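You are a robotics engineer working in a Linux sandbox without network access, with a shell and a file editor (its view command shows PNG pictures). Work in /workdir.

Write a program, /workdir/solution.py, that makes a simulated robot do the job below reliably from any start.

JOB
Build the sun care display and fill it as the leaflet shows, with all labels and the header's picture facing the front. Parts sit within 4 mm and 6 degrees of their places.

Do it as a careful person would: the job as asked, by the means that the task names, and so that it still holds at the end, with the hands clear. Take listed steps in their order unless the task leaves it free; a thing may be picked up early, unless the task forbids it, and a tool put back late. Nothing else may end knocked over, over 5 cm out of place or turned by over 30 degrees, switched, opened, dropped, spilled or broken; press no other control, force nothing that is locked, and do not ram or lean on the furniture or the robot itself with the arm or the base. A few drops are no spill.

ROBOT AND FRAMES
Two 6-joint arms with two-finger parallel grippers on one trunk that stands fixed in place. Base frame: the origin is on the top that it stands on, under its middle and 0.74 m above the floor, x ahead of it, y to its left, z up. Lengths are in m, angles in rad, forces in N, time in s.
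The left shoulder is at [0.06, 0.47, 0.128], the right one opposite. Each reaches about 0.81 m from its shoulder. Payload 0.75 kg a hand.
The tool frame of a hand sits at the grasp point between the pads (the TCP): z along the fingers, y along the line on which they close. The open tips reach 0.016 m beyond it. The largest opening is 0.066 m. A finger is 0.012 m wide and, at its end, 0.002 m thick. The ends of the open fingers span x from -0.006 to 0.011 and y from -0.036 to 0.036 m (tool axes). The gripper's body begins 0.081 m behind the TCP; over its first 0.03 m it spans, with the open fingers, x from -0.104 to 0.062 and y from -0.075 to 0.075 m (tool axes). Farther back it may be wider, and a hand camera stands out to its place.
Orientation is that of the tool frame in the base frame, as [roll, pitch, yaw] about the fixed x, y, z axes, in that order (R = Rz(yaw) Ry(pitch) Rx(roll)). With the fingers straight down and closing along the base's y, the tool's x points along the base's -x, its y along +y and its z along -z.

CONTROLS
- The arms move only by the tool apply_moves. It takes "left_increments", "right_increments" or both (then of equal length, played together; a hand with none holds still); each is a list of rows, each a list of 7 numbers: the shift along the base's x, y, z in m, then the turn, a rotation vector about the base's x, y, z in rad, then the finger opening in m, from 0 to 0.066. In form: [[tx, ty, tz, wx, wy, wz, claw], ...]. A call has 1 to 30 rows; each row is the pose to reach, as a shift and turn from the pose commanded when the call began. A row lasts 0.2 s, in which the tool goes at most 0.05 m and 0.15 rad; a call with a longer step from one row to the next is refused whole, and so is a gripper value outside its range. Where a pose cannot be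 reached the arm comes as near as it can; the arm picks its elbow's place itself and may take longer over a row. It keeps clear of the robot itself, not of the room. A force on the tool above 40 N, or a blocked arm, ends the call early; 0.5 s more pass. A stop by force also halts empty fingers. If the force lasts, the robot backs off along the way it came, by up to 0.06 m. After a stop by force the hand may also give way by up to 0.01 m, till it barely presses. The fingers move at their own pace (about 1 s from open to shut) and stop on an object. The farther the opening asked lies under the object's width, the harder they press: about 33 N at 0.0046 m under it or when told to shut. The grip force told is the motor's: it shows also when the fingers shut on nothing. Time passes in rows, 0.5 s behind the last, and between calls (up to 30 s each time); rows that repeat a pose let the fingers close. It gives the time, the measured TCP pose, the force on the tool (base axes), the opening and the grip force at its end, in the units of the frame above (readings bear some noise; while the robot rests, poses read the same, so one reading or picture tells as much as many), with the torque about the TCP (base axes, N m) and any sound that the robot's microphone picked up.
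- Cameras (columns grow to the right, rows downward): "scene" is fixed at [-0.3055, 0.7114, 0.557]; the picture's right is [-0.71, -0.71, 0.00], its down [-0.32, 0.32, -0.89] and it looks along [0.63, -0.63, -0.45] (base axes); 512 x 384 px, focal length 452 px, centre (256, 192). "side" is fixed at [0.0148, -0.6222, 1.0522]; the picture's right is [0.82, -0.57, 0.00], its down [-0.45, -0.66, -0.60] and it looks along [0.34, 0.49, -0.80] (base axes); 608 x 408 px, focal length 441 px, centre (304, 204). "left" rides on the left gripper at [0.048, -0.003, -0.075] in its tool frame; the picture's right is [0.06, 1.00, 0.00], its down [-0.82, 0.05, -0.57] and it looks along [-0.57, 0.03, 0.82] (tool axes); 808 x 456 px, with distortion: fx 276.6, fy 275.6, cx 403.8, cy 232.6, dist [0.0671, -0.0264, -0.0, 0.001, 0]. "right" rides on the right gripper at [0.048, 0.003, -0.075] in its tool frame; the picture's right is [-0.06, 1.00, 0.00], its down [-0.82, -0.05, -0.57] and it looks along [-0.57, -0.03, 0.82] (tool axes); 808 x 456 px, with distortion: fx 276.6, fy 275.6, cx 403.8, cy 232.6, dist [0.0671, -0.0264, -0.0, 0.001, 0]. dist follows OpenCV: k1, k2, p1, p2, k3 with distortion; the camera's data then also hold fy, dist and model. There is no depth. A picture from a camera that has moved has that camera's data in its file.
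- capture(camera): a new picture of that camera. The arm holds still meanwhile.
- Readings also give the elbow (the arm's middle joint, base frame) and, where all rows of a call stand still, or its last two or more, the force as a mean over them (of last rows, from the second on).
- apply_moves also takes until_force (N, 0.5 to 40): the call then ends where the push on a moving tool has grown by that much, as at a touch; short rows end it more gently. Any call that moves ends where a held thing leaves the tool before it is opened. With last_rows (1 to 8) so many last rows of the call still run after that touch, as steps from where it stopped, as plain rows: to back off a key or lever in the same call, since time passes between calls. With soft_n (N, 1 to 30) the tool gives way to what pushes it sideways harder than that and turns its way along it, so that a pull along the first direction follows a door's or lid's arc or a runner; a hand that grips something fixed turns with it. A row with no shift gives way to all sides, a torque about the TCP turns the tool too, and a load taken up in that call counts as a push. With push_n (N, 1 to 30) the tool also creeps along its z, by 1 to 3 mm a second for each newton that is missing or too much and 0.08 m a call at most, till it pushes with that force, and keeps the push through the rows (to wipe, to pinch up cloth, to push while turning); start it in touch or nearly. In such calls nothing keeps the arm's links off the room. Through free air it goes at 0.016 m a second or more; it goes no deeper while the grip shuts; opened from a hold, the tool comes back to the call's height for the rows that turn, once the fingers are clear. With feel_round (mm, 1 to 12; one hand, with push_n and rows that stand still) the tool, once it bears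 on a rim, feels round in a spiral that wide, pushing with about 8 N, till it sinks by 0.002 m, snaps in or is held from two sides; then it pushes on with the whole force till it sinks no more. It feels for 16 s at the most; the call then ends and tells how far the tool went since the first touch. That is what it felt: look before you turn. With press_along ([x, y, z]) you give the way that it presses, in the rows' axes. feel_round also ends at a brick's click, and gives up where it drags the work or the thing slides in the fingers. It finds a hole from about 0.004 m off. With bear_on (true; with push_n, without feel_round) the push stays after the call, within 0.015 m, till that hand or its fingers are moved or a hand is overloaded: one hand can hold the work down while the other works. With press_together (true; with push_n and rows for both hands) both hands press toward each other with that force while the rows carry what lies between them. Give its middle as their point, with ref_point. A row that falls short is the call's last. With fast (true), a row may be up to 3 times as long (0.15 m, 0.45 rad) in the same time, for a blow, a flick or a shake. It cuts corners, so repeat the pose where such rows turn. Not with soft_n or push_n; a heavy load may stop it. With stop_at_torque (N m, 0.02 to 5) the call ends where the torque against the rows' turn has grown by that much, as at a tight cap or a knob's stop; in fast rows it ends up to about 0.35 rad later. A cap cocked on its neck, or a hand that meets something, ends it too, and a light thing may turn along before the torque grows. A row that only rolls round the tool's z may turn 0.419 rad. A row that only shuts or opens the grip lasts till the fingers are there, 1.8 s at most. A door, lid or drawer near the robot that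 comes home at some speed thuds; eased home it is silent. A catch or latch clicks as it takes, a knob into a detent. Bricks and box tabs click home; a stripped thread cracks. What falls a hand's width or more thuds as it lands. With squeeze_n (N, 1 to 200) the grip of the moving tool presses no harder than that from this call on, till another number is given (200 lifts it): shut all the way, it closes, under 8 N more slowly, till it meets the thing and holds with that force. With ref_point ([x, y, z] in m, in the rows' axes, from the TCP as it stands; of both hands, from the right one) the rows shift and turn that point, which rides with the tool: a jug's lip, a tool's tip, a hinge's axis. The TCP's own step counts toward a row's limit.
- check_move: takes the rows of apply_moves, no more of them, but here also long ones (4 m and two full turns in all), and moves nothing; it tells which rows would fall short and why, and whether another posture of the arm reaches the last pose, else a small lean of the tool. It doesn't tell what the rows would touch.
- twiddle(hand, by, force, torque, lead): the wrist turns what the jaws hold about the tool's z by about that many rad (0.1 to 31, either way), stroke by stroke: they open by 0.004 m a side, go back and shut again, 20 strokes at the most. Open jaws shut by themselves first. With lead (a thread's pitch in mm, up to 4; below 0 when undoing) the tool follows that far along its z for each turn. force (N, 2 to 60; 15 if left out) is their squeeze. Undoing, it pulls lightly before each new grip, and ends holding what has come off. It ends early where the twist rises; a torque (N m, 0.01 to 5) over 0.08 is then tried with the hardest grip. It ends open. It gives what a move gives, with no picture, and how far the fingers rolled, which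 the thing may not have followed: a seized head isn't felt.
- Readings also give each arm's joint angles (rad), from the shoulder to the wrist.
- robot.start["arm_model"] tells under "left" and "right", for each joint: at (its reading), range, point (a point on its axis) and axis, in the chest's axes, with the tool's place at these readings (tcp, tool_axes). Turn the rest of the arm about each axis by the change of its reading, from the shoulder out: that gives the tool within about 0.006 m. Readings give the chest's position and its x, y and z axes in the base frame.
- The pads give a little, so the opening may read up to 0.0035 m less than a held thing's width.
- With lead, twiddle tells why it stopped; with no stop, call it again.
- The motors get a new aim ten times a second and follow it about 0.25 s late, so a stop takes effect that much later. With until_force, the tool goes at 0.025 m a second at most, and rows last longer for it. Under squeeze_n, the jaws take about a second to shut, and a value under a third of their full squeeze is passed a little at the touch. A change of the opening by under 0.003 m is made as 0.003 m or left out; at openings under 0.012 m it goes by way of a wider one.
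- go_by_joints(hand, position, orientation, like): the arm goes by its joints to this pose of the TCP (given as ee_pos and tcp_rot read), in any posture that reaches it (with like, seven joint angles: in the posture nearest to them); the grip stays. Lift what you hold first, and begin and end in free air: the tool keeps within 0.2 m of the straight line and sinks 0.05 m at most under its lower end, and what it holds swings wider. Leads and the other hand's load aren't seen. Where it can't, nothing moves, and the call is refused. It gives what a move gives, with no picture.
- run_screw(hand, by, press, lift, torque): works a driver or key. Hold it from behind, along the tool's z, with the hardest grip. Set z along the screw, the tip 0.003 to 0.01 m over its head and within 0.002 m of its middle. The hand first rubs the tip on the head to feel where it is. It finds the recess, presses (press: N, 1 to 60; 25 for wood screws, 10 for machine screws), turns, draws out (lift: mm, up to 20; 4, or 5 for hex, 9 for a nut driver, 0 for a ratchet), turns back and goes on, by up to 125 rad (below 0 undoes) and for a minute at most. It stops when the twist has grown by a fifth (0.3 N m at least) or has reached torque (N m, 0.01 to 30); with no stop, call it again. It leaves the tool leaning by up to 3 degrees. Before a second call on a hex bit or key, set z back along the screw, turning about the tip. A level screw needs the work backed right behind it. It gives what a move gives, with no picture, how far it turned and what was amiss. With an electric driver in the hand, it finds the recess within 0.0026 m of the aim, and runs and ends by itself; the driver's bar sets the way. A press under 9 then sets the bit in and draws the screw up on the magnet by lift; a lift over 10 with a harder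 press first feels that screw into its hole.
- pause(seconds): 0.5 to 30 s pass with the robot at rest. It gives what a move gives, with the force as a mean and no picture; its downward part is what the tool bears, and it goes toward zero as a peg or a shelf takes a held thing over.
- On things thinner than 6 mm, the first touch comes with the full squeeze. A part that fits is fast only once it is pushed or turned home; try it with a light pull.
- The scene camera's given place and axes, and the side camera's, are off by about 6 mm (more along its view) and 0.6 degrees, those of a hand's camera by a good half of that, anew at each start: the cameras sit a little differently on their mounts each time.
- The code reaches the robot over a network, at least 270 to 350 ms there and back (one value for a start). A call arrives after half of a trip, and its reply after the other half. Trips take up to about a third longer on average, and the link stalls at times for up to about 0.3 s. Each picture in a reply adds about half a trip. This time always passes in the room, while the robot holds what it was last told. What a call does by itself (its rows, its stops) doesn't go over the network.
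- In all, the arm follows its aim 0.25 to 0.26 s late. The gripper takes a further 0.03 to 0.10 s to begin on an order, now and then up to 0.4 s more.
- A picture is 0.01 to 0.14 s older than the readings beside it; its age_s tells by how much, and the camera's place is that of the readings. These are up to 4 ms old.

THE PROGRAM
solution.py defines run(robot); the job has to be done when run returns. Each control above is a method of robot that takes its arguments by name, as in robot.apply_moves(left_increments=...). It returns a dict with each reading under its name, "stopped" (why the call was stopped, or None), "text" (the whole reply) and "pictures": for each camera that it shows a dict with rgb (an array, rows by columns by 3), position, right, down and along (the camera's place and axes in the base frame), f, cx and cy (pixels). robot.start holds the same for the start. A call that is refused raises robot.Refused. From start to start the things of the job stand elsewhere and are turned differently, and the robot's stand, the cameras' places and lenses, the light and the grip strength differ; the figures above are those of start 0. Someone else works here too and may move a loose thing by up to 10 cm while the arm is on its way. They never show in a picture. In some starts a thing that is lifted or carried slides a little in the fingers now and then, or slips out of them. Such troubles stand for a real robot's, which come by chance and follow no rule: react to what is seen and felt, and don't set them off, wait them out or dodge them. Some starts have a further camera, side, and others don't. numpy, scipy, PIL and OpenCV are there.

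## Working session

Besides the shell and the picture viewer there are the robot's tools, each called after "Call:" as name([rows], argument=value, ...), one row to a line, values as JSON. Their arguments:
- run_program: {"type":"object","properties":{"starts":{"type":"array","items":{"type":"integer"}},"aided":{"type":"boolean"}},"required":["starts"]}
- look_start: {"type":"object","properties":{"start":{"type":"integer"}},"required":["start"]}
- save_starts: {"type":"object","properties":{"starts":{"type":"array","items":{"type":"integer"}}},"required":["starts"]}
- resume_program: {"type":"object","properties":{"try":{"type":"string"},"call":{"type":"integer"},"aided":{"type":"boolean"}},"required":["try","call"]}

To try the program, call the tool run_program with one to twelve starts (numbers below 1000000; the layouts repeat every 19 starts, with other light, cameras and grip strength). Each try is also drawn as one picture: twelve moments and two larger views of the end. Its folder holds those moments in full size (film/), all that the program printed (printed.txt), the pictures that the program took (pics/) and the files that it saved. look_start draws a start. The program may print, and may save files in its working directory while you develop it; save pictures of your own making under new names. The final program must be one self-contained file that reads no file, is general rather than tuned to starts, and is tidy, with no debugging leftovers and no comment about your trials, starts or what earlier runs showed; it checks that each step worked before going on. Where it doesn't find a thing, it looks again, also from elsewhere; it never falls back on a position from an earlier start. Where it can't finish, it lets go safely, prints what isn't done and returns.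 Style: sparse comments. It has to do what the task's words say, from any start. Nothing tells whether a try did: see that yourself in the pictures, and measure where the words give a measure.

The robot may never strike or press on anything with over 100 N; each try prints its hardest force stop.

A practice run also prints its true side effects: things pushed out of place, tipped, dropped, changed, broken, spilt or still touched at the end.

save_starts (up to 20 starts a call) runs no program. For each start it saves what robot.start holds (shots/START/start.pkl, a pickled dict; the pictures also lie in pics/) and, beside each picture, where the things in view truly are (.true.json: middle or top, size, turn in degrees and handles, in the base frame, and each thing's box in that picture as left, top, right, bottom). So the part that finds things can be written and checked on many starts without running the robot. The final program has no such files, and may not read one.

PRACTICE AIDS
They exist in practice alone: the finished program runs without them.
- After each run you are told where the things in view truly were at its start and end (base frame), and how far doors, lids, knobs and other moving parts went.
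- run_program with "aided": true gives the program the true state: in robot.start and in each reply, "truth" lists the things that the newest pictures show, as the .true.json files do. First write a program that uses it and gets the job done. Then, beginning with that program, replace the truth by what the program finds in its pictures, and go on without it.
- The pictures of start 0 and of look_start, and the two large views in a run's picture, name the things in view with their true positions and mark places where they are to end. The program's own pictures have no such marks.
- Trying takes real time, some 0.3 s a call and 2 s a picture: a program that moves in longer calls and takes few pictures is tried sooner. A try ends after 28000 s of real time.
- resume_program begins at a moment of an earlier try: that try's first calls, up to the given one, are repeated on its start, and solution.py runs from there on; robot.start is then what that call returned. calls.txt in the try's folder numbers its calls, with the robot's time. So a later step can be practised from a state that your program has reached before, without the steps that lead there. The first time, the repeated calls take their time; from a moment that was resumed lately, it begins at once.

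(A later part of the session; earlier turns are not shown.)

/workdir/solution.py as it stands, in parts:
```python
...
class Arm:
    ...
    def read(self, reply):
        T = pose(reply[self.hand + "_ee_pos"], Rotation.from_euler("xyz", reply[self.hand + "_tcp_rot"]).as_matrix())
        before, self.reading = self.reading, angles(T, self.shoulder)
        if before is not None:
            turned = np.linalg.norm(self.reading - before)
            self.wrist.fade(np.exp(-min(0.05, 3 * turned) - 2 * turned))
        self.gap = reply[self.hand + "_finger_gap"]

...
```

```bash
cd /workdir && cat src/i_plan.py src/j_hands.py
```

```text
# ---------------------------------------------------------------- choosing grips

BACK = 0.06
HOVER = 0.014
SLACK = 0.007
WAYS = np.array([(1, 1), (-1, 1), (1, -1), (-1, -1)])


class Seat:
    """Where a thing belongs: on which other, in what pose, and how deep it goes in."""

    def __init__(self, thing, parent, place, depth, yaw=0.0):
        self.thing, self.parent, self.depth = thing, parent, depth * MM
        self.local = pose(np.array(place) * MM, rz(yaw * DEG))
        n = thing.kind.turns or 24
        self.variants = np.array([self.local @ pose(R=rz(2 * np.pi * k / n)) for k in range(n)])

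    def error(self):
        """The thing's offset from the nearest pose that counts as right."""
        now = inv(self.parent.T) @ self.thing.T
        if self.thing.kind.turns == 0:
            return offset(self.local @ pose(R=rz(yaw_of(now))), now)
        return min((offset(local, now) for local in self.variants), key=lambda x: abs(x[5]))

    def filled(self):
        thing, x = self.thing, self.error()
        return (thing.parent is self.parent and thing.known and thing.faced and not thing.missed
                and np.hypot(*x[:2]) < 0.003 and abs(x[2]) < 0.0025 and np.abs(x[3:]).max() < 4 * DEG)


def entry(kind, way, depth, tip=1, lead=1):
    """A thing's pose over the mouth of its hole: tipped one way, held back against it, its lowest corner at a depth."""
    pitch, roll = way * tip * kind.tilt * DEG
    R = ry(pitch) @ rx(-roll)
    return pose(np.r_[-way * lead * kind.lead * MM, -depth - (kind.sole @ R[2]).min()], R)


def backed_off(tools, distance):
    out = np.array(tools)
    out[..., :3, 3] += unit(0.5 * UP - out[..., :3, 2]) * distance
    return out


def prices(arm, kind, places, grips, depth=0.0, room=None, entering=False):
    """How awkward each grip is for an arm at each of a thing's poses; infinite if it does not work.

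    Without a room, only the reach counts.
    """
    shape, tools = (len(places), len(grips)), (places[:, None] @ grips["pose"]).reshape(-1, 4, 4)
    own = (kind.shape.distance(apply_all(grips["pose"], BODY[:, :3])) - BODY[:, 3]).min(1)
    own, widths, costs = (np.tile(v, len(places)) for v in (own, grips["width"], grips["cost"]))
    lifted = [pose(UP * h) @ tools for h in (depth / 2 + 0.007, depth + HOVER + 0.006)]
    stages, strain = eased(np.stack([tools, *lifted, *(backed_off(tools, BACK * s) for s in (0.3, 0.6, 1))], 1), arm.shoulder)
    q, strain = angles(stages, arm.shoulder), strain / np.radians([3.5, 6, 10, 9, 12, 16])
    ok = within(q).all(1) & (np.ptp(q, axis=1).max(1) < 1) & (own > 0.003) & (strain < 1).all(1)
    q = np.nan_to_num(q)
    tight = np.maximum(1 - np.minimum(q - LOW, HIGH - q).min(1) / [0.05, 0.15, 0.35, 0.2, 0.15, 0.1], 0)
    price = np.where(ok, costs / 2 + (tight ** 2).sum(1) + 3 * (strain ** 2).sum(1) + 0.2 * q[:, 0, 3] ** 2, np.inf)
    if entering:
        tipped = [places[:, None] @ pose(UP * depth) @ entry(kind, way, -0.006, 1.3) @ grips["pose"] for way in WAYS]
        price += np.array([9, 4, 1.5, 0.6, 0])[within(angles(np.array(tipped), arm.shoulder)).sum(0).ravel()]
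    for width in np.unique(widths[ok]) if room else ():
        rows = np.flatnonzero(ok & (widths == width))
        balls = hand_balls(min(width + 2 * SLACK, OPEN))
        for part in np.array_split(rows, 1 + len(rows) // 300):
            gap, low = (v.reshape(len(part), -1).min(1) for v in room.clearance(q[part].reshape(-1, 6), balls)[:2])
            gap = np.min([gap, own[part], room.clearance(q[part, -1], hand_balls(OPEN))[0]], axis=0)
            crowding = 4 * np.maximum(1 - gap / 0.016, 0) ** 2 + 10 * (gap < 0.003)
            price[part] += np.where((gap > 0) & (low > 0), crowding, np.inf)
    return price.reshape(shape)


def cheapest(grips, price, most):
    index = np.argsort(price)[:min(np.isfinite(price).sum(), most)]
    return grips[index], price[index]


class Planner(Cell):
    """Plans are tuples of a price, an arm, a grip, a seat (None for the table) and the pose in it."""

    def __init__(self, robot):
        super().__init__(robot)
        add, plinth, self.table = self.add, self.plinth, None
        self.holder, self.stand, self.header, self.topper, self.shelf = map(add, (HOLDER, STAND, HEADER, TOPPER, SHELF))
        self.supports = add(SUPPORT), add(SUPPORT)
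        self.scenery = add(LEAFLET), add(BALL)
        for support, x in zip(self.supports, (-90, -30)):
            support.home = Seat(support, self.holder, (x, 0, 8), 14, 90)
        self.topper.home = Seat(self.topper, self.holder, (65, 0, 14), 8)
        self.header.home = Seat(self.header, self.stand, (0, 0, 6), 16)
        # The leaflet's steps, in its order.
        self.seats = [Seat(support, plinth, (x, 28, 12), 14, 90) for support, x in zip(self.supports, (118, -118))]
        self.seats += [Seat(self.shelf, plinth, (0, 28, 66), 17), Seat(self.header, plinth, (0, 70, 6.4), 19.6),
                       Seat(self.topper, self.header, (0, 0, 178.2), 26.8)]
        self.seats += [Seat(add(kind), self.shelf, (x, 0, 4), 10) for kind, x in ((GREEN, -72), (CARTON, 0), (WHITE, 72))]
        self.seats += [Seat(add(kind), plinth, (x, -44, 14), 12) for kind, x in zip(TUBES + [BALM] * 2, (-62, 0, 62, -122, 122))]

    def rooms(self, thing, moved=None):
        return {arm: Room(arm, self.bodies([thing], moved=moved)) for arm in self.arms}

    def foresee(self, seat):
        """The poses that will have changed by the time that a seat's turn has come."""
        moved = {}
        for s in self.seats[:self.seats.index(seat)]:
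            if s.thing.parent is not s.parent:
                moved[s.thing] = moved.get(s.parent, s.parent.T) @ s.local
        return moved

    def takes(self, thing, rooms):
        """For each arm the best grips for taking a thing as it stands, with their prices."""
        kind, takes = thing.kind, {}
        for arm in self.arms:
            price = prices(arm, kind, thing.T[None], kind.grips, thing.depth, rooms[arm])[0]
            for who, grip in thing.failed:
                price[(kind.grips == grip) & (who is arm)] += 1.5
            takes[arm] = cheapest(kind.grips, price, 200 if kind.turns else 40)
        return takes

    def straight_in(self, seat, takes, rooms, extra=0.0):
        """The best plan for bringing a thing into a seat in one go."""
        best, places = (np.inf,), seat.parent.T @ seat.variants
        for arm, (grips, price) in takes.items():
            if len(grips):
                total = extra + price + prices(arm, seat.thing.kind, places, grips, seat.depth, rooms[arm], True)
                v, g = np.unravel_index(total.argmin(), total.shape)
                if total[v, g] < best[0]:
                    best = total[v, g], arm, grips[g], seat, seat.variants[v]
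        return best

    def by_way_of_table(self, seat, takes, rooms):
        """The best plan for setting a thing on a free spot, from which it can be taken anew when its turn has come."""
        kind, moved = seat.thing.kind, self.foresee(seat)
        later, goals = self.rooms(seat.thing, moved), moved.get(seat.parent, seat.parent.T) @ seat.variants[:2]
        ends = {arm: cheapest(kind.grips, prices(arm, kind, goals, kind.grips, seat.depth, later[arm], True).min(0), 16)
                for arm in self.arms}
        rests = kind.rests[1:] if seat.thing.T[2, 2] < -0.7 and len(kind.rests) > 1 else kind.rests[:1]
        rests = [pose(-UP * apply(rest, kind.hull)[:, 2].min()) @ rest for rest in rests]
        spots = lattice(np.arange(0.13, 0.56, 0.03), np.arange(-0.6, 0.5, 0.03), np.arange(12) * np.pi / 6)
        spots = spots[self.table.distance(spots * [1, 1, 0]) < -0.015]
        places = np.array([pose([x, y, 0], rz(yaw)) @ rest for x, y, yaw in spots for rest in rests])
        gap = rooms[self.right].gaps(apply_all(places, thinned(kind.hull, 0.025)), 0).min(1)
        places, crowd = places[gap > 0.02], 2 * (1 - gap[gap > 0.02] / Room.REACH) ** 2
        for now, then in (({}, {}), (rooms, later)):
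            first, second = ({arm: price[:24] + prices(arm, kind, places, grips[:24], 0.0, room.get(arm))
                              for arm, (grips, price) in leg.items() if len(grips) * len(places)}
                             for leg, room in ((takes, now), (ends, then)))
            if not first:
                return (np.inf,)
            total = crowd + np.hstack(list(first.values())).min(1)
            total += np.hstack([*second.values(), np.full((len(total), 1), 12)]).min(1)
            keep = np.argsort(total + (0 if now else self.rng.random(len(total))))[:60]
            places, crowd = places[keep], crowd[keep]
        arm = min(first, key=lambda a: first[a][keep[0]].min())
        return total[keep[0]] + 2, arm, takes[arm][0][first[arm][keep[0]].argmin()], None, places[0]

    def plan(self, seat, aside=False, takes=None):
        """What to do next for a seat; aside, only where to keep its thing for the time being."""
        thing, rooms = seat.thing, self.rooms(seat.thing)
        takes = takes or self.takes(thing, rooms)
        plans = [self.straight_in(seat, takes, rooms) if thing.faced and not aside else (np.inf,)]
        if plans[0][0] > 6 and thing.kind in (SUPPORT, HEADER):
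            stops = [thing.home] * (thing.parent is not thing.home.parent)
            stops += [self.seats[1]] * (seat is self.seats[0] and thing.parent is not self.plinth)
            plans += [self.straight_in(stop, takes, rooms, 4) for stop in stops]
        elif plans[0][0] > 6:
            plans.append(self.by_way_of_table(seat, takes, rooms))
        best = min(plans, key=lambda plan: plan[0])
        if not np.isfinite(best[0]):
            raise Trouble(f"there is no grip for the {thing.kind.name}")
        return best

    def gets_shut_in(self, seat):
        """Whether the display will be in the way of taking a thing."""
        now, then = (min(price.min(initial=99) for _, price in self.takes(seat.thing, self.rooms(seat.thing, moved)).values())
                     for moved in (None, self.foresee(seat)))
        return then > now + 2.5


# ---------------------------------------------------------------- handling things

PRESS = 0.004
# How far a thing may have slid in the fingers: at rest, after a push, and at worst.
SLIDES = spread([0.3, 0.1, 0.4], [0.2, 0.5, 0.2]), spread([0.8, 0.2, 1.2], [0.6, 1.5, 0.6]), spread([4, 0.3, 7], [2, 9, 3])


class Hands(Planner):
    def pick(self, arm, thing, grip):
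        kind, width, root, planned = thing.kind, grip["width"], thing.parent or thing, thing.T

        def tool(back):
            return backed_off(thing.T @ grip["pose"], back)

        self.park(arm.other)
        self.go(arm, arm.solve(tool(BACK)))
        root.loosen(BUMPED * (root.parent is None))
        seen = self.look(arm, *dict.fromkeys((root, thing)))[1]
        moved = offset(planned, thing.T)
        if seen[-1] is False or np.linalg.norm(moved[:3]) > 0.008 or np.linalg.norm(moved[3:]) > 10 * DEG:
            raise Trouble(f"the {kind.name} is not where it was")
        arm.line(tool(0.03), jaw=width + 2 * SLACK + 0.01 * (kind is HEADER))
        arm.settle(tool(0.03), PAD, (1.8, 1.8, 3))
        arm.line(tool(0), speed=0.2)
        if self.look(arm, thing)[1][0] is False:
            raise Trouble(f"the {kind.name} is not between the fingers")
        arm.settle(tool(0), PAD, (1.2, 1.2, 1.5))
        if kind in (SUPPORT, TOPPER) and not thing.standing:
            arm.line(shifted(tool(0), -0.003 * UP), speed=0.06, free=False)
        arm.set_jaw(0, squeeze_n=kind.squeeze)
        if not max(width - 0.006, 0.001) < arm.gap < min(width + 0.006, OPEN - 0.002):
            raise Trouble(f"the fingers did not close on the {kind.name}")
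        # Closing centres the thing and squares it with the pads.
        held = self.belief.relate(arm.wrist, thing)[0]
        spot = apply(held @ grip["pose"], PAD)
        held = pose(spot * [1, 0, 1], turn(np.cross(held[:3, :3] @ grip["pose"][:3, 1], Y_AXIS))) @ pose(-spot) @ held
        A = adjoint(inv(held) @ pose(PAD))
        thing.put(arm.wrist, held, A @ spread([1, 0.5, 1], [1.5, 2.5, 2]) @ A.T)
        arm.load, arm.grip = thing, grip
        rise, thing.depth = planned[:3, 2] * (thing.depth + HOVER + 0.005) if thing.depth else UP * 0.02, 0.0
        arm.line(shifted(arm.tool, rise), speed=0.15)
        self.check_hold(arm, also=[root] * (root is not thing))

    def check_hold(self, arm, watcher=None, also=(), pressed=False):
        """Sees how a thing lies in the fingers, which it may have slid in."""
        thing = arm.load
        if not arm.holding:
            raise Trouble(f"the {thing.kind.name} has slipped out")
        A = adjoint(inv(thing.local) @ pose(PAD))
        view = self.look(watcher or arm, *also)[0]
        thing.loosen(A @ SLIDES[pressed] @ A.T)
        found = self.track(view, thing)
        if found is False:
            thing.loosen(A @ SLIDES[2] @ A.T)
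            found = self.track(view, thing, least=45)
        return found

    def withdraw(self, arm, gap):
        arm.set_jaw(gap + 0.012)
        if Room(arm, self.bodies()).clearance(arm.q, hand_balls(OPEN))[0][0] < 0.03:
            arm.line(backed_off(arm.tool, BACK), speed=0.25)
        arm.set_jaw(OPEN)

    def let_go(self, arm, parent, depth):
        thing, arm.load = arm.load, None
        thing.hang_on(parent)
        thing.depth = depth
        self.withdraw(arm, arm.gap)

    def put_down(self, arm, place):
        thing = arm.load

        def tool(height):
            return shifted(place, UP * height) @ inv(thing.local)

        def height():
            return apply(thing.T, thing.kind.shape.corners)[:, 2].min()

        self.go(arm, arm.solve(tool(HOVER + 0.006)))
        self.check_hold(arm)
        arm.line(tool(0.005), speed=0.15)
        for press in (0.001, 0.003, 0.005):
            before = height()
            arm.line(tool(-press), speed=0.06, free=False)
            if height() < 0.001 or before - 0.0005 < height() < 0.003:
                break
        self.let_go(arm, None, 0.0)
        thing.put(None, *((upright(thing.T, 0), ON_TABLE) if thing.standing else (thing.T, spread(3, 5))))
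        thing.tried = []

    def enter(self, arm, seat, local, way, measure):
        """Sets a corner of the held thing's foot into its hole, slides it against the walls and rights it."""
        thing = arm.load

        def tool(*step):
            return seat.parent.T @ local @ pose(UP * seat.depth) @ entry(thing.kind, way, *step) @ inv(thing.local)

        def depths():
            return seat.depth - apply(inv(seat.parent.T @ local) @ thing.T, thing.kind.sole)[:, 2]

        def press(*steps):
            arm.line(*(tool(*step) for step in steps), speed=0.06, free=False)
            measure(arm.other, True)

        arm.line(tool(-0.006), speed=0.15)
        measure(arm)
        measure(arm.other)
        arm.settle(tool(-0.006), thing.local[:3, 3], (1.5, 1.5, 4))
        press((PRESS - 0.001,), (PRESS + 0.001, 1, np.array([1, -1.3])))
        for k in range(4):
            if depths().min() > 0.001:
                break
            if k == 3 or depths().max() < 0.0015 and (k or not way.any()):
                return False
            press((max(depths().max(), 0) + PRESS + 0.001 * (k + 1), [1, 0.5], np.array([-1 - k / 2, -0.5])))
        stalls = 0
        while stalls < 4 and depths().mean() < seat.depth - 0.0012 - 0.0004 * stalls:
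            before = depths().mean()
            goal = min(before + 0.014, seat.depth + 0.002 + 0.0005 * stalls)
            press(*[(goal, k / 4, -k / 2) for k in (1, -1) if stalls > 1], (goal, 0, 0))
            stalls = stalls + 1 if depths().mean() < before + 0.002 else 0
        return depths().mean() > seat.depth - 0.003

    def ways(self, arm, seat, local):
        """The ways to tip the held thing into its hole that the arm has room for, the roomiest first."""
        thing, found = arm.load, []
        room, mouth = Room(arm, self.bodies([thing], arm)), seat.parent.T @ local @ pose(UP * seat.depth)
        for way in WAYS:
            tools = [mouth @ entry(thing.kind, way, depth, 1.15) @ inv(thing.local) for depth in (-0.007, 0.008)]
            q = angles(np.array(tools), arm.shoulder)
            gap = room.clearance(q, hand_balls(arm.gap))[0].min() if within(q).all() else 0
            if gap > 0.002:
                found.append((-min(gap, 0.008), len(found), way))
        return [np.zeros(2)] * (not thing.kind.snug or not found) + [way for *_, way in sorted(found)]

    def insert(self, arm, seat, local):
        """Puts the held thing into a seat while the other hand's camera watches."""
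        thing, parent, watcher = arm.load, seat.parent, arm.other
        keys = thing.kind.sole * ([0, 0, 1] if thing.kind.round else 1)
        keys = np.vstack([keys, keys + 0.03 * UP])
        around = [parent.parent, parent] if parent.parent else [parent]

        def tool(height):
            return parent.T @ local @ pose(UP * (seat.depth + height)) @ inv(thing.local)

        def measure(camera, pressed=False):
            return self.check_hold(arm, camera, around, pressed)

        def post_watcher():
            seated = tool(-seat.depth)
            avoid = [body for T in (seated, backed_off(seated, BACK)) for body in arm_bodies(arm, arm.nearest(T))]
            for attempt in range(4):
                q = self.viewpoint(watcher, thing, parent, keys, avoid=avoid)
                if q is not None and self.go(watcher, q, needed=False) and measure(watcher) and not parent.missed:
                    if attempt or np.diag(self.belief.doubt(parent, thing))[:2].max() < (0.45 * MM) ** 2:
                        return

        self.go(arm, arm.solve(tool(HOVER)))
        around[0].loosen(BUMPED / 4)
        measure(arm)
        for attempt in range(9):
            if attempt % 3 == 0:
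                post_watcher()
            if all(t.missed for t in around):
                raise Trouble(f"the {parent.kind.name} is not where it was")
            ways = self.ways(arm, seat, local)
            if self.enter(arm, seat, local, ways[attempt % len(ways)], measure):
                break
            arm.line(shifted(arm.tool, UP * max(tool(0.008)[2, 3] - arm.tool[2, 3], 0.008)), speed=0.1)
        else:
            raise Trouble(f"the {thing.kind.name} does not go in")
        self.let_go(arm, parent, seat.depth)
        thing.loosen(IN_SLOT)
        thing.missed = not any([self.look(camera, *around, thing)[1][-1] for camera in (watcher, arm)])

    def set_aside(self, arm):
        """Puts a held thing where it can be taken anew."""
        thing = arm.load
        arm.line(shifted(arm.tool, UP * 0.03), speed=0.15)
        self.check_hold(arm)
        grip = np.array([(inv(thing.local), arm.gap, 0)], GRIP)
        seat = next(seat for seat in self.seats if seat.thing is thing)
        _, _, _, goal, local = self.plan(seat, True, {arm: (grip, np.zeros(1))})
        self.insert(arm, goal, local) if goal else self.put_down(arm, local)

    def free_hands(self):
        for arm in self.arms:
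            if arm.load:
                arm.set_jaw(0)
            if arm.holding:
                self.set_aside(arm)
            elif arm.load:
                thing, arm.load = arm.load, None
                thing.hang_on(None)
                self.withdraw(arm, arm.grip["width"])
                thing.known, thing.fallen = False, True
            elif arm.jaw < OPEN:
                self.withdraw(arm, arm.gap)
```

```bash
cd /workdir && cat src/k_job.py dev/tail.py; cat dev/lg.sh; cat build.sh
```

```text
# ---------------------------------------------------------------- the job

class Job(Hands):
    def __init__(self, robot):
        super().__init__(robot)
        self.done = []

    def search(self, thing, views, near=None):
        if near is not None and self.found_seated(thing, views):
            return True
        kept = [t for t in self.things if t.home and t.home.parent is thing and (t.parent is thing or self.table is None)]
        if thing is self.stand:
            found = kept and super().search(self.header, views)
            if found:
                thing.put(None, upright(self.header.T, 0), ON_TABLE)
                thing.known, thing.missed = True, False
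        else:
            found = super().search(thing, views, near)
        for t in kept if found else ():
            t.put(thing, t.home.local, IN_SLOT)
            t.known, t.missed, t.depth = True, False, t.home.depth
        return found

    def found_seated(self, thing, views):
        """Whether a lost thing shows in its seat, or in the slot that it came from."""
        yaw = yaw_of(thing.T)
        for seat in [s for s in (*self.seats, thing.home) if s and s.thing is thing]:
            T = pose((seat.parent.T @ seat.local)[:3, 3], rz(yaw))
            fits = [self.fit_at(view, thing.kind, T, 4 * IN_SLOT) for view in views]
            if sum(1 for fit in fits if fit and fit.share > 0.75) > max(1, fits.count(False)):
                thing.put(seat.parent, inv(seat.parent.T) @ T, 4 * IN_SLOT)
                thing.known, thing.missed, thing.fallen, thing.depth = True, False, False, seat.depth
                return True
        return False

    def take_stock(self):
        views = []
        for arm in self.arms:
            arm.follow([arm.q - [0, 0.22, 0, 0, 0, 0]], 0.6, OPEN)
        for arm in self.arms:
            self.go(arm, self.survey_pose(arm, 0, 0.3, 0, 0))
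            self.calibrate(arm)
        for arm in self.arms:
            views += self.survey(arm, SURVEY[arm.hand])
            self.park(arm)
        parts = [self.holder, self.shelf, *(seat.thing for seat in self.seats[5:])]
        for attempt in range(5):
            for thing in (self.stand, *self.scenery, *parts):
                if self.plinth.known and not thing.known:
                    self.search(thing, views)
            missing = [t for t in (self.plinth, self.stand, *parts) if not t.known]
            if not missing:
                feet = [t.middle for t in (self.stand, *parts)] + [arm.shoulder for arm in self.arms]
                self.table = Solid([[x, y, z] for x, y, _ in feet for z in (-1, 1)])
                return
            arm = self.left if (missing[0] in (self.holder, self.stand)) != (attempt == 2) else self.right
            views += self.survey(arm, self.rng.uniform([-20, 0.18, -30, 0], [70, 0.48, 140, 20], (4, 4)))
            self.park(arm)
        raise Trouble("not found: " + ", ".join(t.kind.name for t in missing))

    def inspect(self, thing):
        """Looks at a thing from near by until its place and its front are known. Returns the last picture."""
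        def wish(eyes):
            ways = unit(apply(inv(thing.T), eyes) - thing.kind.shape.middle)
            if thing.faced:
                return 0
            if thing.kind.patch and not thing.kind.round:
                return 4 * np.minimum(-ways[:, 1] if thing.fallen else np.abs(ways[:, 1]), 0.75)
            fresh = np.ones(len(eyes))
            for eye in thing.tried:
                fresh = np.minimum(fresh, (1 - unit(ways[:, :2]) @ unit(apply(inv(thing.T), eye)[:2])) / 1.3)
            return 5 * fresh + 3 * np.minimum(np.hypot(*ways[:, :2].T), 0.8)

        misses = 0
        for attempt in range(10):
            if not thing.known:
                self.relocate(thing)
            root, arm = thing.parent or thing, self.left if thing.middle[1] > 0.03 else self.right
            arm = arm.other if attempt % 4 == 3 else arm
            self.park(arm.other)
            root.loosen(BUMPED * (root.parent is None))
            q = self.viewpoint(arm, thing, wish=wish)
            if q is None or not self.go(arm, q, needed=False):
                continue
            view, seen = self.look(arm, *dict.fromkeys((root, thing)))
            if seen[-1] and (thing.faced or not thing.standing and attempt > 1):
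                self.watch(view, thing)
                return view
            misses = misses + 1 if seen[-1] is False or seen[-1] is None and seen[0] is False else 0
            if misses > (thing.parent is not None and seen[0] is not False):
                self.relocate(root if seen[0] is False and root.parent is None else thing)
                misses = 0
        raise Trouble(f"the {thing.kind.name} cannot be made out")

    def find_strays(self):
        """Finds the things again that were dropped, or that were not seen where they had been."""
        for thing in sorted(self.things, key=lambda t: t.known):
            if thing not in self.scenery and (thing.missed or not thing.known):
                thing.missed = False
                self.inspect(thing)

    def install(self, seat, aside=False):
        thing, trouble = seat.thing, "it does not sit right"
        for _ in range(12):
            try:
                self.free_hands()
                self.find_strays()
                self.inspect(thing)
                if seat.filled():
                    return
                self.find_strays()
                _, arm, grip, goal, local = self.plan(seat, aside)
                thing.failed.append((arm, grip))
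                self.pick(arm, thing, grip)
                self.insert(arm, goal, local) if goal else self.put_down(arm, local)
                thing.failed.clear()
                if aside or seat.filled():
                    return
            except Trouble as error:
                trouble = error
        raise Trouble(f"the {thing.kind.name} is not in its place: {trouble}")

    def review(self):
        """Looks the display over once more. Returns the seats that are not filled as they should be."""
        seats = self.seats[2:]
        unseen = [seat.thing for seat in seats]
        for thing in unseen:
            thing.loosen(IN_SLOT)
        while unseen:
            view = self.inspect(unseen.pop())
            unseen = [thing for thing in unseen if not self.track(view, thing)]
        return [seat for seat in seats if not seat.filled()]

    def work(self):
        self.take_stock()
        for seat in self.seats[len(self.done):]:
            if seat.thing is self.header:
                for later in self.seats[5:]:
                    if self.gets_shut_in(later):
                        self.install(later, aside=True)
            self.install(seat)
            self.done.append(seat)
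        for seat in self.review():
            self.done.remove(seat)
            self.install(seat)
            self.done.append(seat)

    def leave(self):
        for _ in range(3):
            try:
                self.free_hands()
                for arm in self.arms:
                    self.park(arm)
                return
            except Trouble as trouble:
                print("While clearing the hands:", trouble)


def run(robot):
    job = Job(robot)
    try:
        job.work()
    except Trouble as trouble:
        left = [seat.thing.kind.name for seat in job.seats if seat not in job.done]
        print(f"Stopped because {trouble}. Not done:", ", ".join(left) or "the last check")
    job.leave()


# ================= development only
import pickle as _pk, time as _time, traceback as _tb, os as _os, json as _json
_CFG = _json.load(open('/workdir/tmp/cfg.json')) if _os.path.exists('/workdir/tmp/cfg.json') else {}
_NAME = {'plinth': 'display plinth', 'part holder': 'slotted part', 'board holder': 'slotted board', 'shelf': 'display shelf', 'carton': 'cooling',
         'lip balm': 'lip', 'support': 'shelf support', 'topper': 'sun topper'}
class _D:
    rec = []; fits = []; out = None; t = 0; calls = 0; pics = 0; truth = []; job = None; depth = 0; last = {}
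def _f(x, d=1): return '[' + ' '.join(f'{v:.{d}f}' for v in np.ravel(x)) + ']'
def note(*a):
    _D.out.write(f'{_D.calls:4d} {_D.t:6.1f} ' + ' ' * _D.depth + ' '.join(map(str, a)) + '\n'); _D.out.flush()
class _Spy:
    def __init__(s, r): s.r = r; s.start = r.start; s.Refused = r.Refused; _D.truth = r.start.get('truth', [])
    def __getattr__(s, n):
        def f(**k):
            try: m = getattr(s.r, n)(**k)
            except s.Refused as e:
                _D.rec.append((n, k, str(e))); _D.calls += 1; note('REFUSED', n, e); raise
            _D.calls += 1; _D.t = m.get('t', _D.t) or _D.t; _D.truth = m.get('truth') or _D.truth; _D.pics += n == 'capture'
            if 'left_ee_pos' in m: _D.last = m
            _moved(m.get('truth') or [])
            c = dict(m); c['pictures'] = {h: {a: b for a, b in p.items() if a != 'rgb'} for h, p in (m.get('pictures') or {}).items()}
            _D.rec.append((n, k, c))
            extra = [l for l in m['text'].split('\n') if l.strip() and not l.startswith(('left_', 'right_', 't:', 'chest', 'taken')) and 'allow a turn' not in l]
            if extra and n != 'capture': note('TEXT', n, ' / '.join(extra)[:300])
            return m
        return f
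_seen = {}
def _moved(truth):
    for t in truth:
        if t['name'].startswith(('lip', 'shelf support')): continue
        old = _seen.get(t['name']); _seen[t['name']] = t
        held = _D.job and any(a.load and t['name'].startswith(_NAME.get(a.load.kind.name, a.load.kind.name.split()[0])) for a in _D.job.arms)
        if old and not held and np.linalg.norm(np.subtract(old['centre'], t['centre'])) > 0.006: note('MOVED', t['name'], old['centre'], old['yaw'], t['centre'], t['yaw'], t['tilt'])
def _terr(thing):
    k = thing.kind; c = [t for t in _D.truth if t['name'].startswith(_NAME.get(k.name, k.name.split()[0]))]
    if not c or not thing.known: return ''
    m = thing.middle; t = min(c, key=lambda t: np.linalg.norm(m - t['centre']))
    dy = wrap((yaw_of(thing.T) - (t['yaw'] + 90 * (k is SUPPORT)) * DEG) * (k.turns or 0)) / (k.turns or 1) / DEG
    return f"err{_f((m - t['centre']) / MM)} {dy:.1f}d lean {lean_of(thing.T) / DEG:.1f}/{t['tilt']}"
def _spy(cls, name, before=None, after=None):
    if not hasattr(cls, name): return
    old = getattr(cls, name)
    def new(s, *a, **k):
        if before: note(before(s, *a, **k)); _D.depth += 1
        try: o = old(s, *a, **k)
        except Trouble as e:
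            if not hasattr(e, 'told'): e.told = 1; note('TROUBLE', e, '/'.join(f.name for f in _tb.extract_tb(e.__traceback__) if f.name != 'new'))
            raise
        finally: _D.depth -= bool(before)
        if after:
            t = after(s, o, *a, **k)
            if t: note(t)
        return o
    setattr(cls, name, new)
def _nm(x):
    if isinstance(x, Arm): return x.hand[0].upper()
    if isinstance(x, Thing): return x.kind.name
    if isinstance(x, Seat): return x.thing.kind.name
    return str(x) if isinstance(x, (int, float, np.integer, str)) else ''
_oldview = Arm.view
def _view(s, p): v = _oldview(s, p); v.n = _D.pics; v.mount = s.camera.local; v.gap = s.gap; v.lens = s.lens.x; return v
Arm.view = _view
_oldfind = View.find
def _find(s, shape, X, doubt, bl=()):
    f = _oldfind(s, shape, X, doubt, bl); _D.fit = f; _D.X = X; return f
View.find = _find
_oldfit = Cell.fit
def _fit(s, view, kind, X, *a, **k):
    _D.fit = None; o = _oldfit(s, view, kind, X, *a, **k); f = _D.fit
    _D.fits.append(dict(n=view.n, hand=view.arm.hand, kind=kind.name, exp=X, X=f.X if f else None, ok=bool(o), lens=view.lens, mount=view.mount, gap=view.gap, share=f.share if f else 0))
    _D.said = (f'n{f.count} s{f.share:.2f} u{f.surprise:.1f} d{_f(offset(X, f.X) / [MM, MM, MM, DEG, DEG, DEG])}' if f else '')
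    return o
Cell.fit = _fit
_spy(Cell, 'track', None, lambda s, o, v, t, *a, **k: f"#{v.n}{_nm(v.arm)} {_nm(t)} {o} {_D.said} {_terr(t)}{'' if t.faced else ' unfaced'} {_where(t.parent.arm) if isinstance(t.parent, JointErrors) else ''}")
_spy(Job, 'search', None, lambda s, o, t, *a, **k: f"search {_nm(t)} {o} {_f(t.middle / MM, 0)} {_terr(t)}")
for _n in ('install', 'inspect', 'pick', 'insert', 'put_down', 'let_go', 'relocate', 'take_stock', 'park', 'set_aside', 'review', 'enter', 'leave'):
    _spy(Job, _n, lambda s, *a, _n=_n, **k: _n.upper() + ' ' + ' '.join(map(_nm, a)) + (_f(a[3], 0) if _n == 'enter' else ''))
def _plan(s, o, seat, *a, **k):
    G = o[2]['pose']
    return f"plan {o[0]:.1f} {_nm(o[1])} w{o[2]['width'] / MM:.0f} spot{_f(apply(G, PAD) / MM, 0)} z{_f(G[:3, 2], 2)} {'STAGE ' + _f(o[4][:2, 3] / MM, 0) if o[3] is None else '' if o[3] is seat else 'STOPOVER'}"
_spy(Job, 'plan', None, _plan)
_spy(Job, 'install', None, lambda s, o, seat, *a, **k: f"seated {_nm(seat)} {seat.filled()} {_f(seat.error() / UNITS)} {_terr(seat.thing)}")
_START = _os.getcwd().split('start')[-1]
_DROP = list(_CFG.get('drop', {}).get(_START, []))
_oldgo = Cell.go
def _go(s, arm, q, *a, **k):
    hit = [d for d in _DROP if arm.load and s.seats[d[0]].thing is arm.load]
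    if not hit: return _oldgo(s, arm, q, *a, **k)
    _DROP.remove(hit[0]); old = arm.play
    def play(aims, *a, **k):
        del arm.play; n = max(1, int(len(aims) * hit[0][1])); note('INDUCED DROP', _f(arm.pose_at(aims[n])[:3, 3] / MM, 0))
        old(aims[:n]); old([aims[n]] * 3, min(arm.gap + 0.012, OPEN)); old([aims[n]], 0.0); return 'the held thing left the tool'
    arm.play = play
    return _oldgo(s, arm, q, *a, **k)
Cell.go = _go
def _line(s, o, *Ts, **k):
    T = Ts[-1]; p = s.load.local[:3, 3] if s.load else PAD
    return f"{'line' if k.get('free', 1) else 'press'} {_nm(s)} miss{_f((apply(s.tool, p) - apply(T, p)) / MM)} {_where(s)} F{_f(_D.last[s.hand + '_contact_force'], 0)}"
_spy(Arm, 'line', None, _line)
def _where(s):
    j = _D.job; t = s.load
    if not t: return ''
    seat = [x for x in j.seats if x.thing is t][0]; x = seat.error() / UNITS; x[2] -= seat.depth / MM
    x[2] += 0; return 'at' + _f(x) if abs(x[:3]).max() < 50 else f'z {t.T[2, 3] / MM:.1f}'
_spy(Arm, 'creep', None, lambda s, o, steps: f"{'wiggle' if len(steps) > 20 else 'creep'} {_nm(s)} {_f(np.sum(steps, 0) / MM, 0) if len(steps) <= 20 else ''} {_where(s)} F{_f(_D.last[s.hand + '_contact_force'], 0)} {o or ''}")
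_spy(Arm, 'set_jaw', None, lambda s, o, j, **k: f"jaw {_nm(s)} {j / MM:.1f} -> {s.gap / MM:.1f} {_D.last[s.hand + '_grip_force']}N {o or ''}")
_spy(Cell, 'go', None, lambda s, o, arm, q, *a, **k: f"go {_nm(arm)} {_f(arm.tool[:3, 3] / MM, 0)} q{_f(q, 2)} miss{_f((arm.tool[:3, 3] - arm.pose_at(q)[:3, 3]) / MM)}")
_KINDS = {k.name: k for v in list(globals().values()) for k in (v if isinstance(v, list) else [v]) if isinstance(k, Kind)}
class _P(_pk.Pickler):
    def persistent_id(s, o):
        if isinstance(o, _Spy): return 'robot', 0
        if isinstance(o, Kind): return 'kind', o.name
        if isinstance(o, type) and globals().get(o.__name__) is o and o.__module__ == Kind.__module__: return 'class', o.__name__
def _load(path, robot):
    class U(_pk.Unpickler):
        def persistent_load(s, p): return robot if p[0] == 'robot' else _KINDS[p[1]] if p[0] == 'kind' else globals()[p[1]]
    return U(open(path, 'rb')).load()
def _save(job, tag):
    keep = [a.sample for a in job.arms]
    for a in job.arms:
        a.sample = v = object.__new__(View); v.__dict__.update({k: x for k, x in keep[job.arms.index(a)].__dict__.items() if k not in ('rgb', 'image', 'light', 'ridges', 'bare', 'paints')})
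    with open(f'ck_{_D.calls}.pkl', 'wb') as f: _P(f).dump((job, _D.calls, _D.pics))
    for a, v in zip(job.arms, keep): a.sample = v
    note('CHECKPOINT', tag)
class _Stop(BaseException): pass
_oldinstall = Job.install
def _install(s, seat, *a, **k):
    if not _D.depth and not _CFG.get('nock'): _save(s, _nm(seat))
    if s.seats.index(seat) >= _CFG.get('upto', 99): raise _Stop
    return _oldinstall(s, seat, *a, **k)
Job.install = _install
_oldpatch = Cell.read_patch
def _verdict():
    log = open('log.txt').read()
    return ' '.join(f'{w}:{log.count(w)}' for w in ('TROUBLE', 'ENTER', 'RELOCATE', 'left the tool;', 'INDUCED'))
_oldinit, _oldrun = Job.__init__, run
def _init(s, robot):
    if robot.start.get('t', 0) > 0.5 or 'arm_model' not in robot.start:
        job, _D.calls, _D.pics = _load(_CFG['resume'], robot); _D.first = _D.pics
        s.__dict__.update(job.__dict__); Job.take_stock = lambda s: None; s.left.other, s.right.other = s.right, s.left; exec(_CFG.get('fix', ''), globals(), dict(s=s))
    else: _oldinit(s, robot)
    _D.job = s
Job.__init__ = _init
def run(robot):
    _D.out = open('log.txt', 'w'); _D.first = 0; t0 = _time.process_time()
    start = dict(robot.start); start['pictures'] = {h: p for h, p in start.get('pictures', {}).items() if h in SIDE}
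    try: _oldrun(_Spy(robot))
    except _Stop: pass
    except Exception as e:
        note(_tb.format_exc()); print('CRASH', repr(e)[:200], '/'.join(f'{f.name}' for f in _tb.extract_tb(e.__traceback__) if f.name != 'new'))
    for t in _D.job.things: note('END', _nm(t), _f(t.middle / MM), _terr(t))
    print(_verdict(), f'calls {_D.calls} pics {_D.pics} t {_D.t:.0f} cpu {_time.process_time() - t0:.0f} done {len(_D.job.done)}')
    if not _CFG.get('norec'): _pk.dump(dict(start=start, rec=_D.rec, fits=_D.fits, first=_D.first), open('rec.pkl', 'wb'))
#!/bin/sh
# lg.sh RUN [from-pattern] : compact log
awk "/${2:-TAKE_STOCK|INSTALL}/,0" runs/$1/log.txt | grep -E "INSTALL|plan |ENTER|seated|TROUBLE|TEXT|False|RELOC|RECOVER|REFUSED|PUT_DOWN|press|jaw . 0.0${3:+|$3}" | cut -c1-${W:-150}
#!/bin/sh
cd /workdir; cat src/*.py "$@" > solution.py
```

```bash
cd /workdir && ./build.sh dev/tail.py && python3 -c "import ast;ast.parse(open('solution.py').read())" && df -h /workdir | tail -1 && free -g | head -2 && nproc && du -sh runs
```

```text
/dev/vda        252G  2.5G   79G   3% /
               total        used        free      shared  buff/cache   available
Mem:               3           0           3           0           0           3
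2
966M	runs
```

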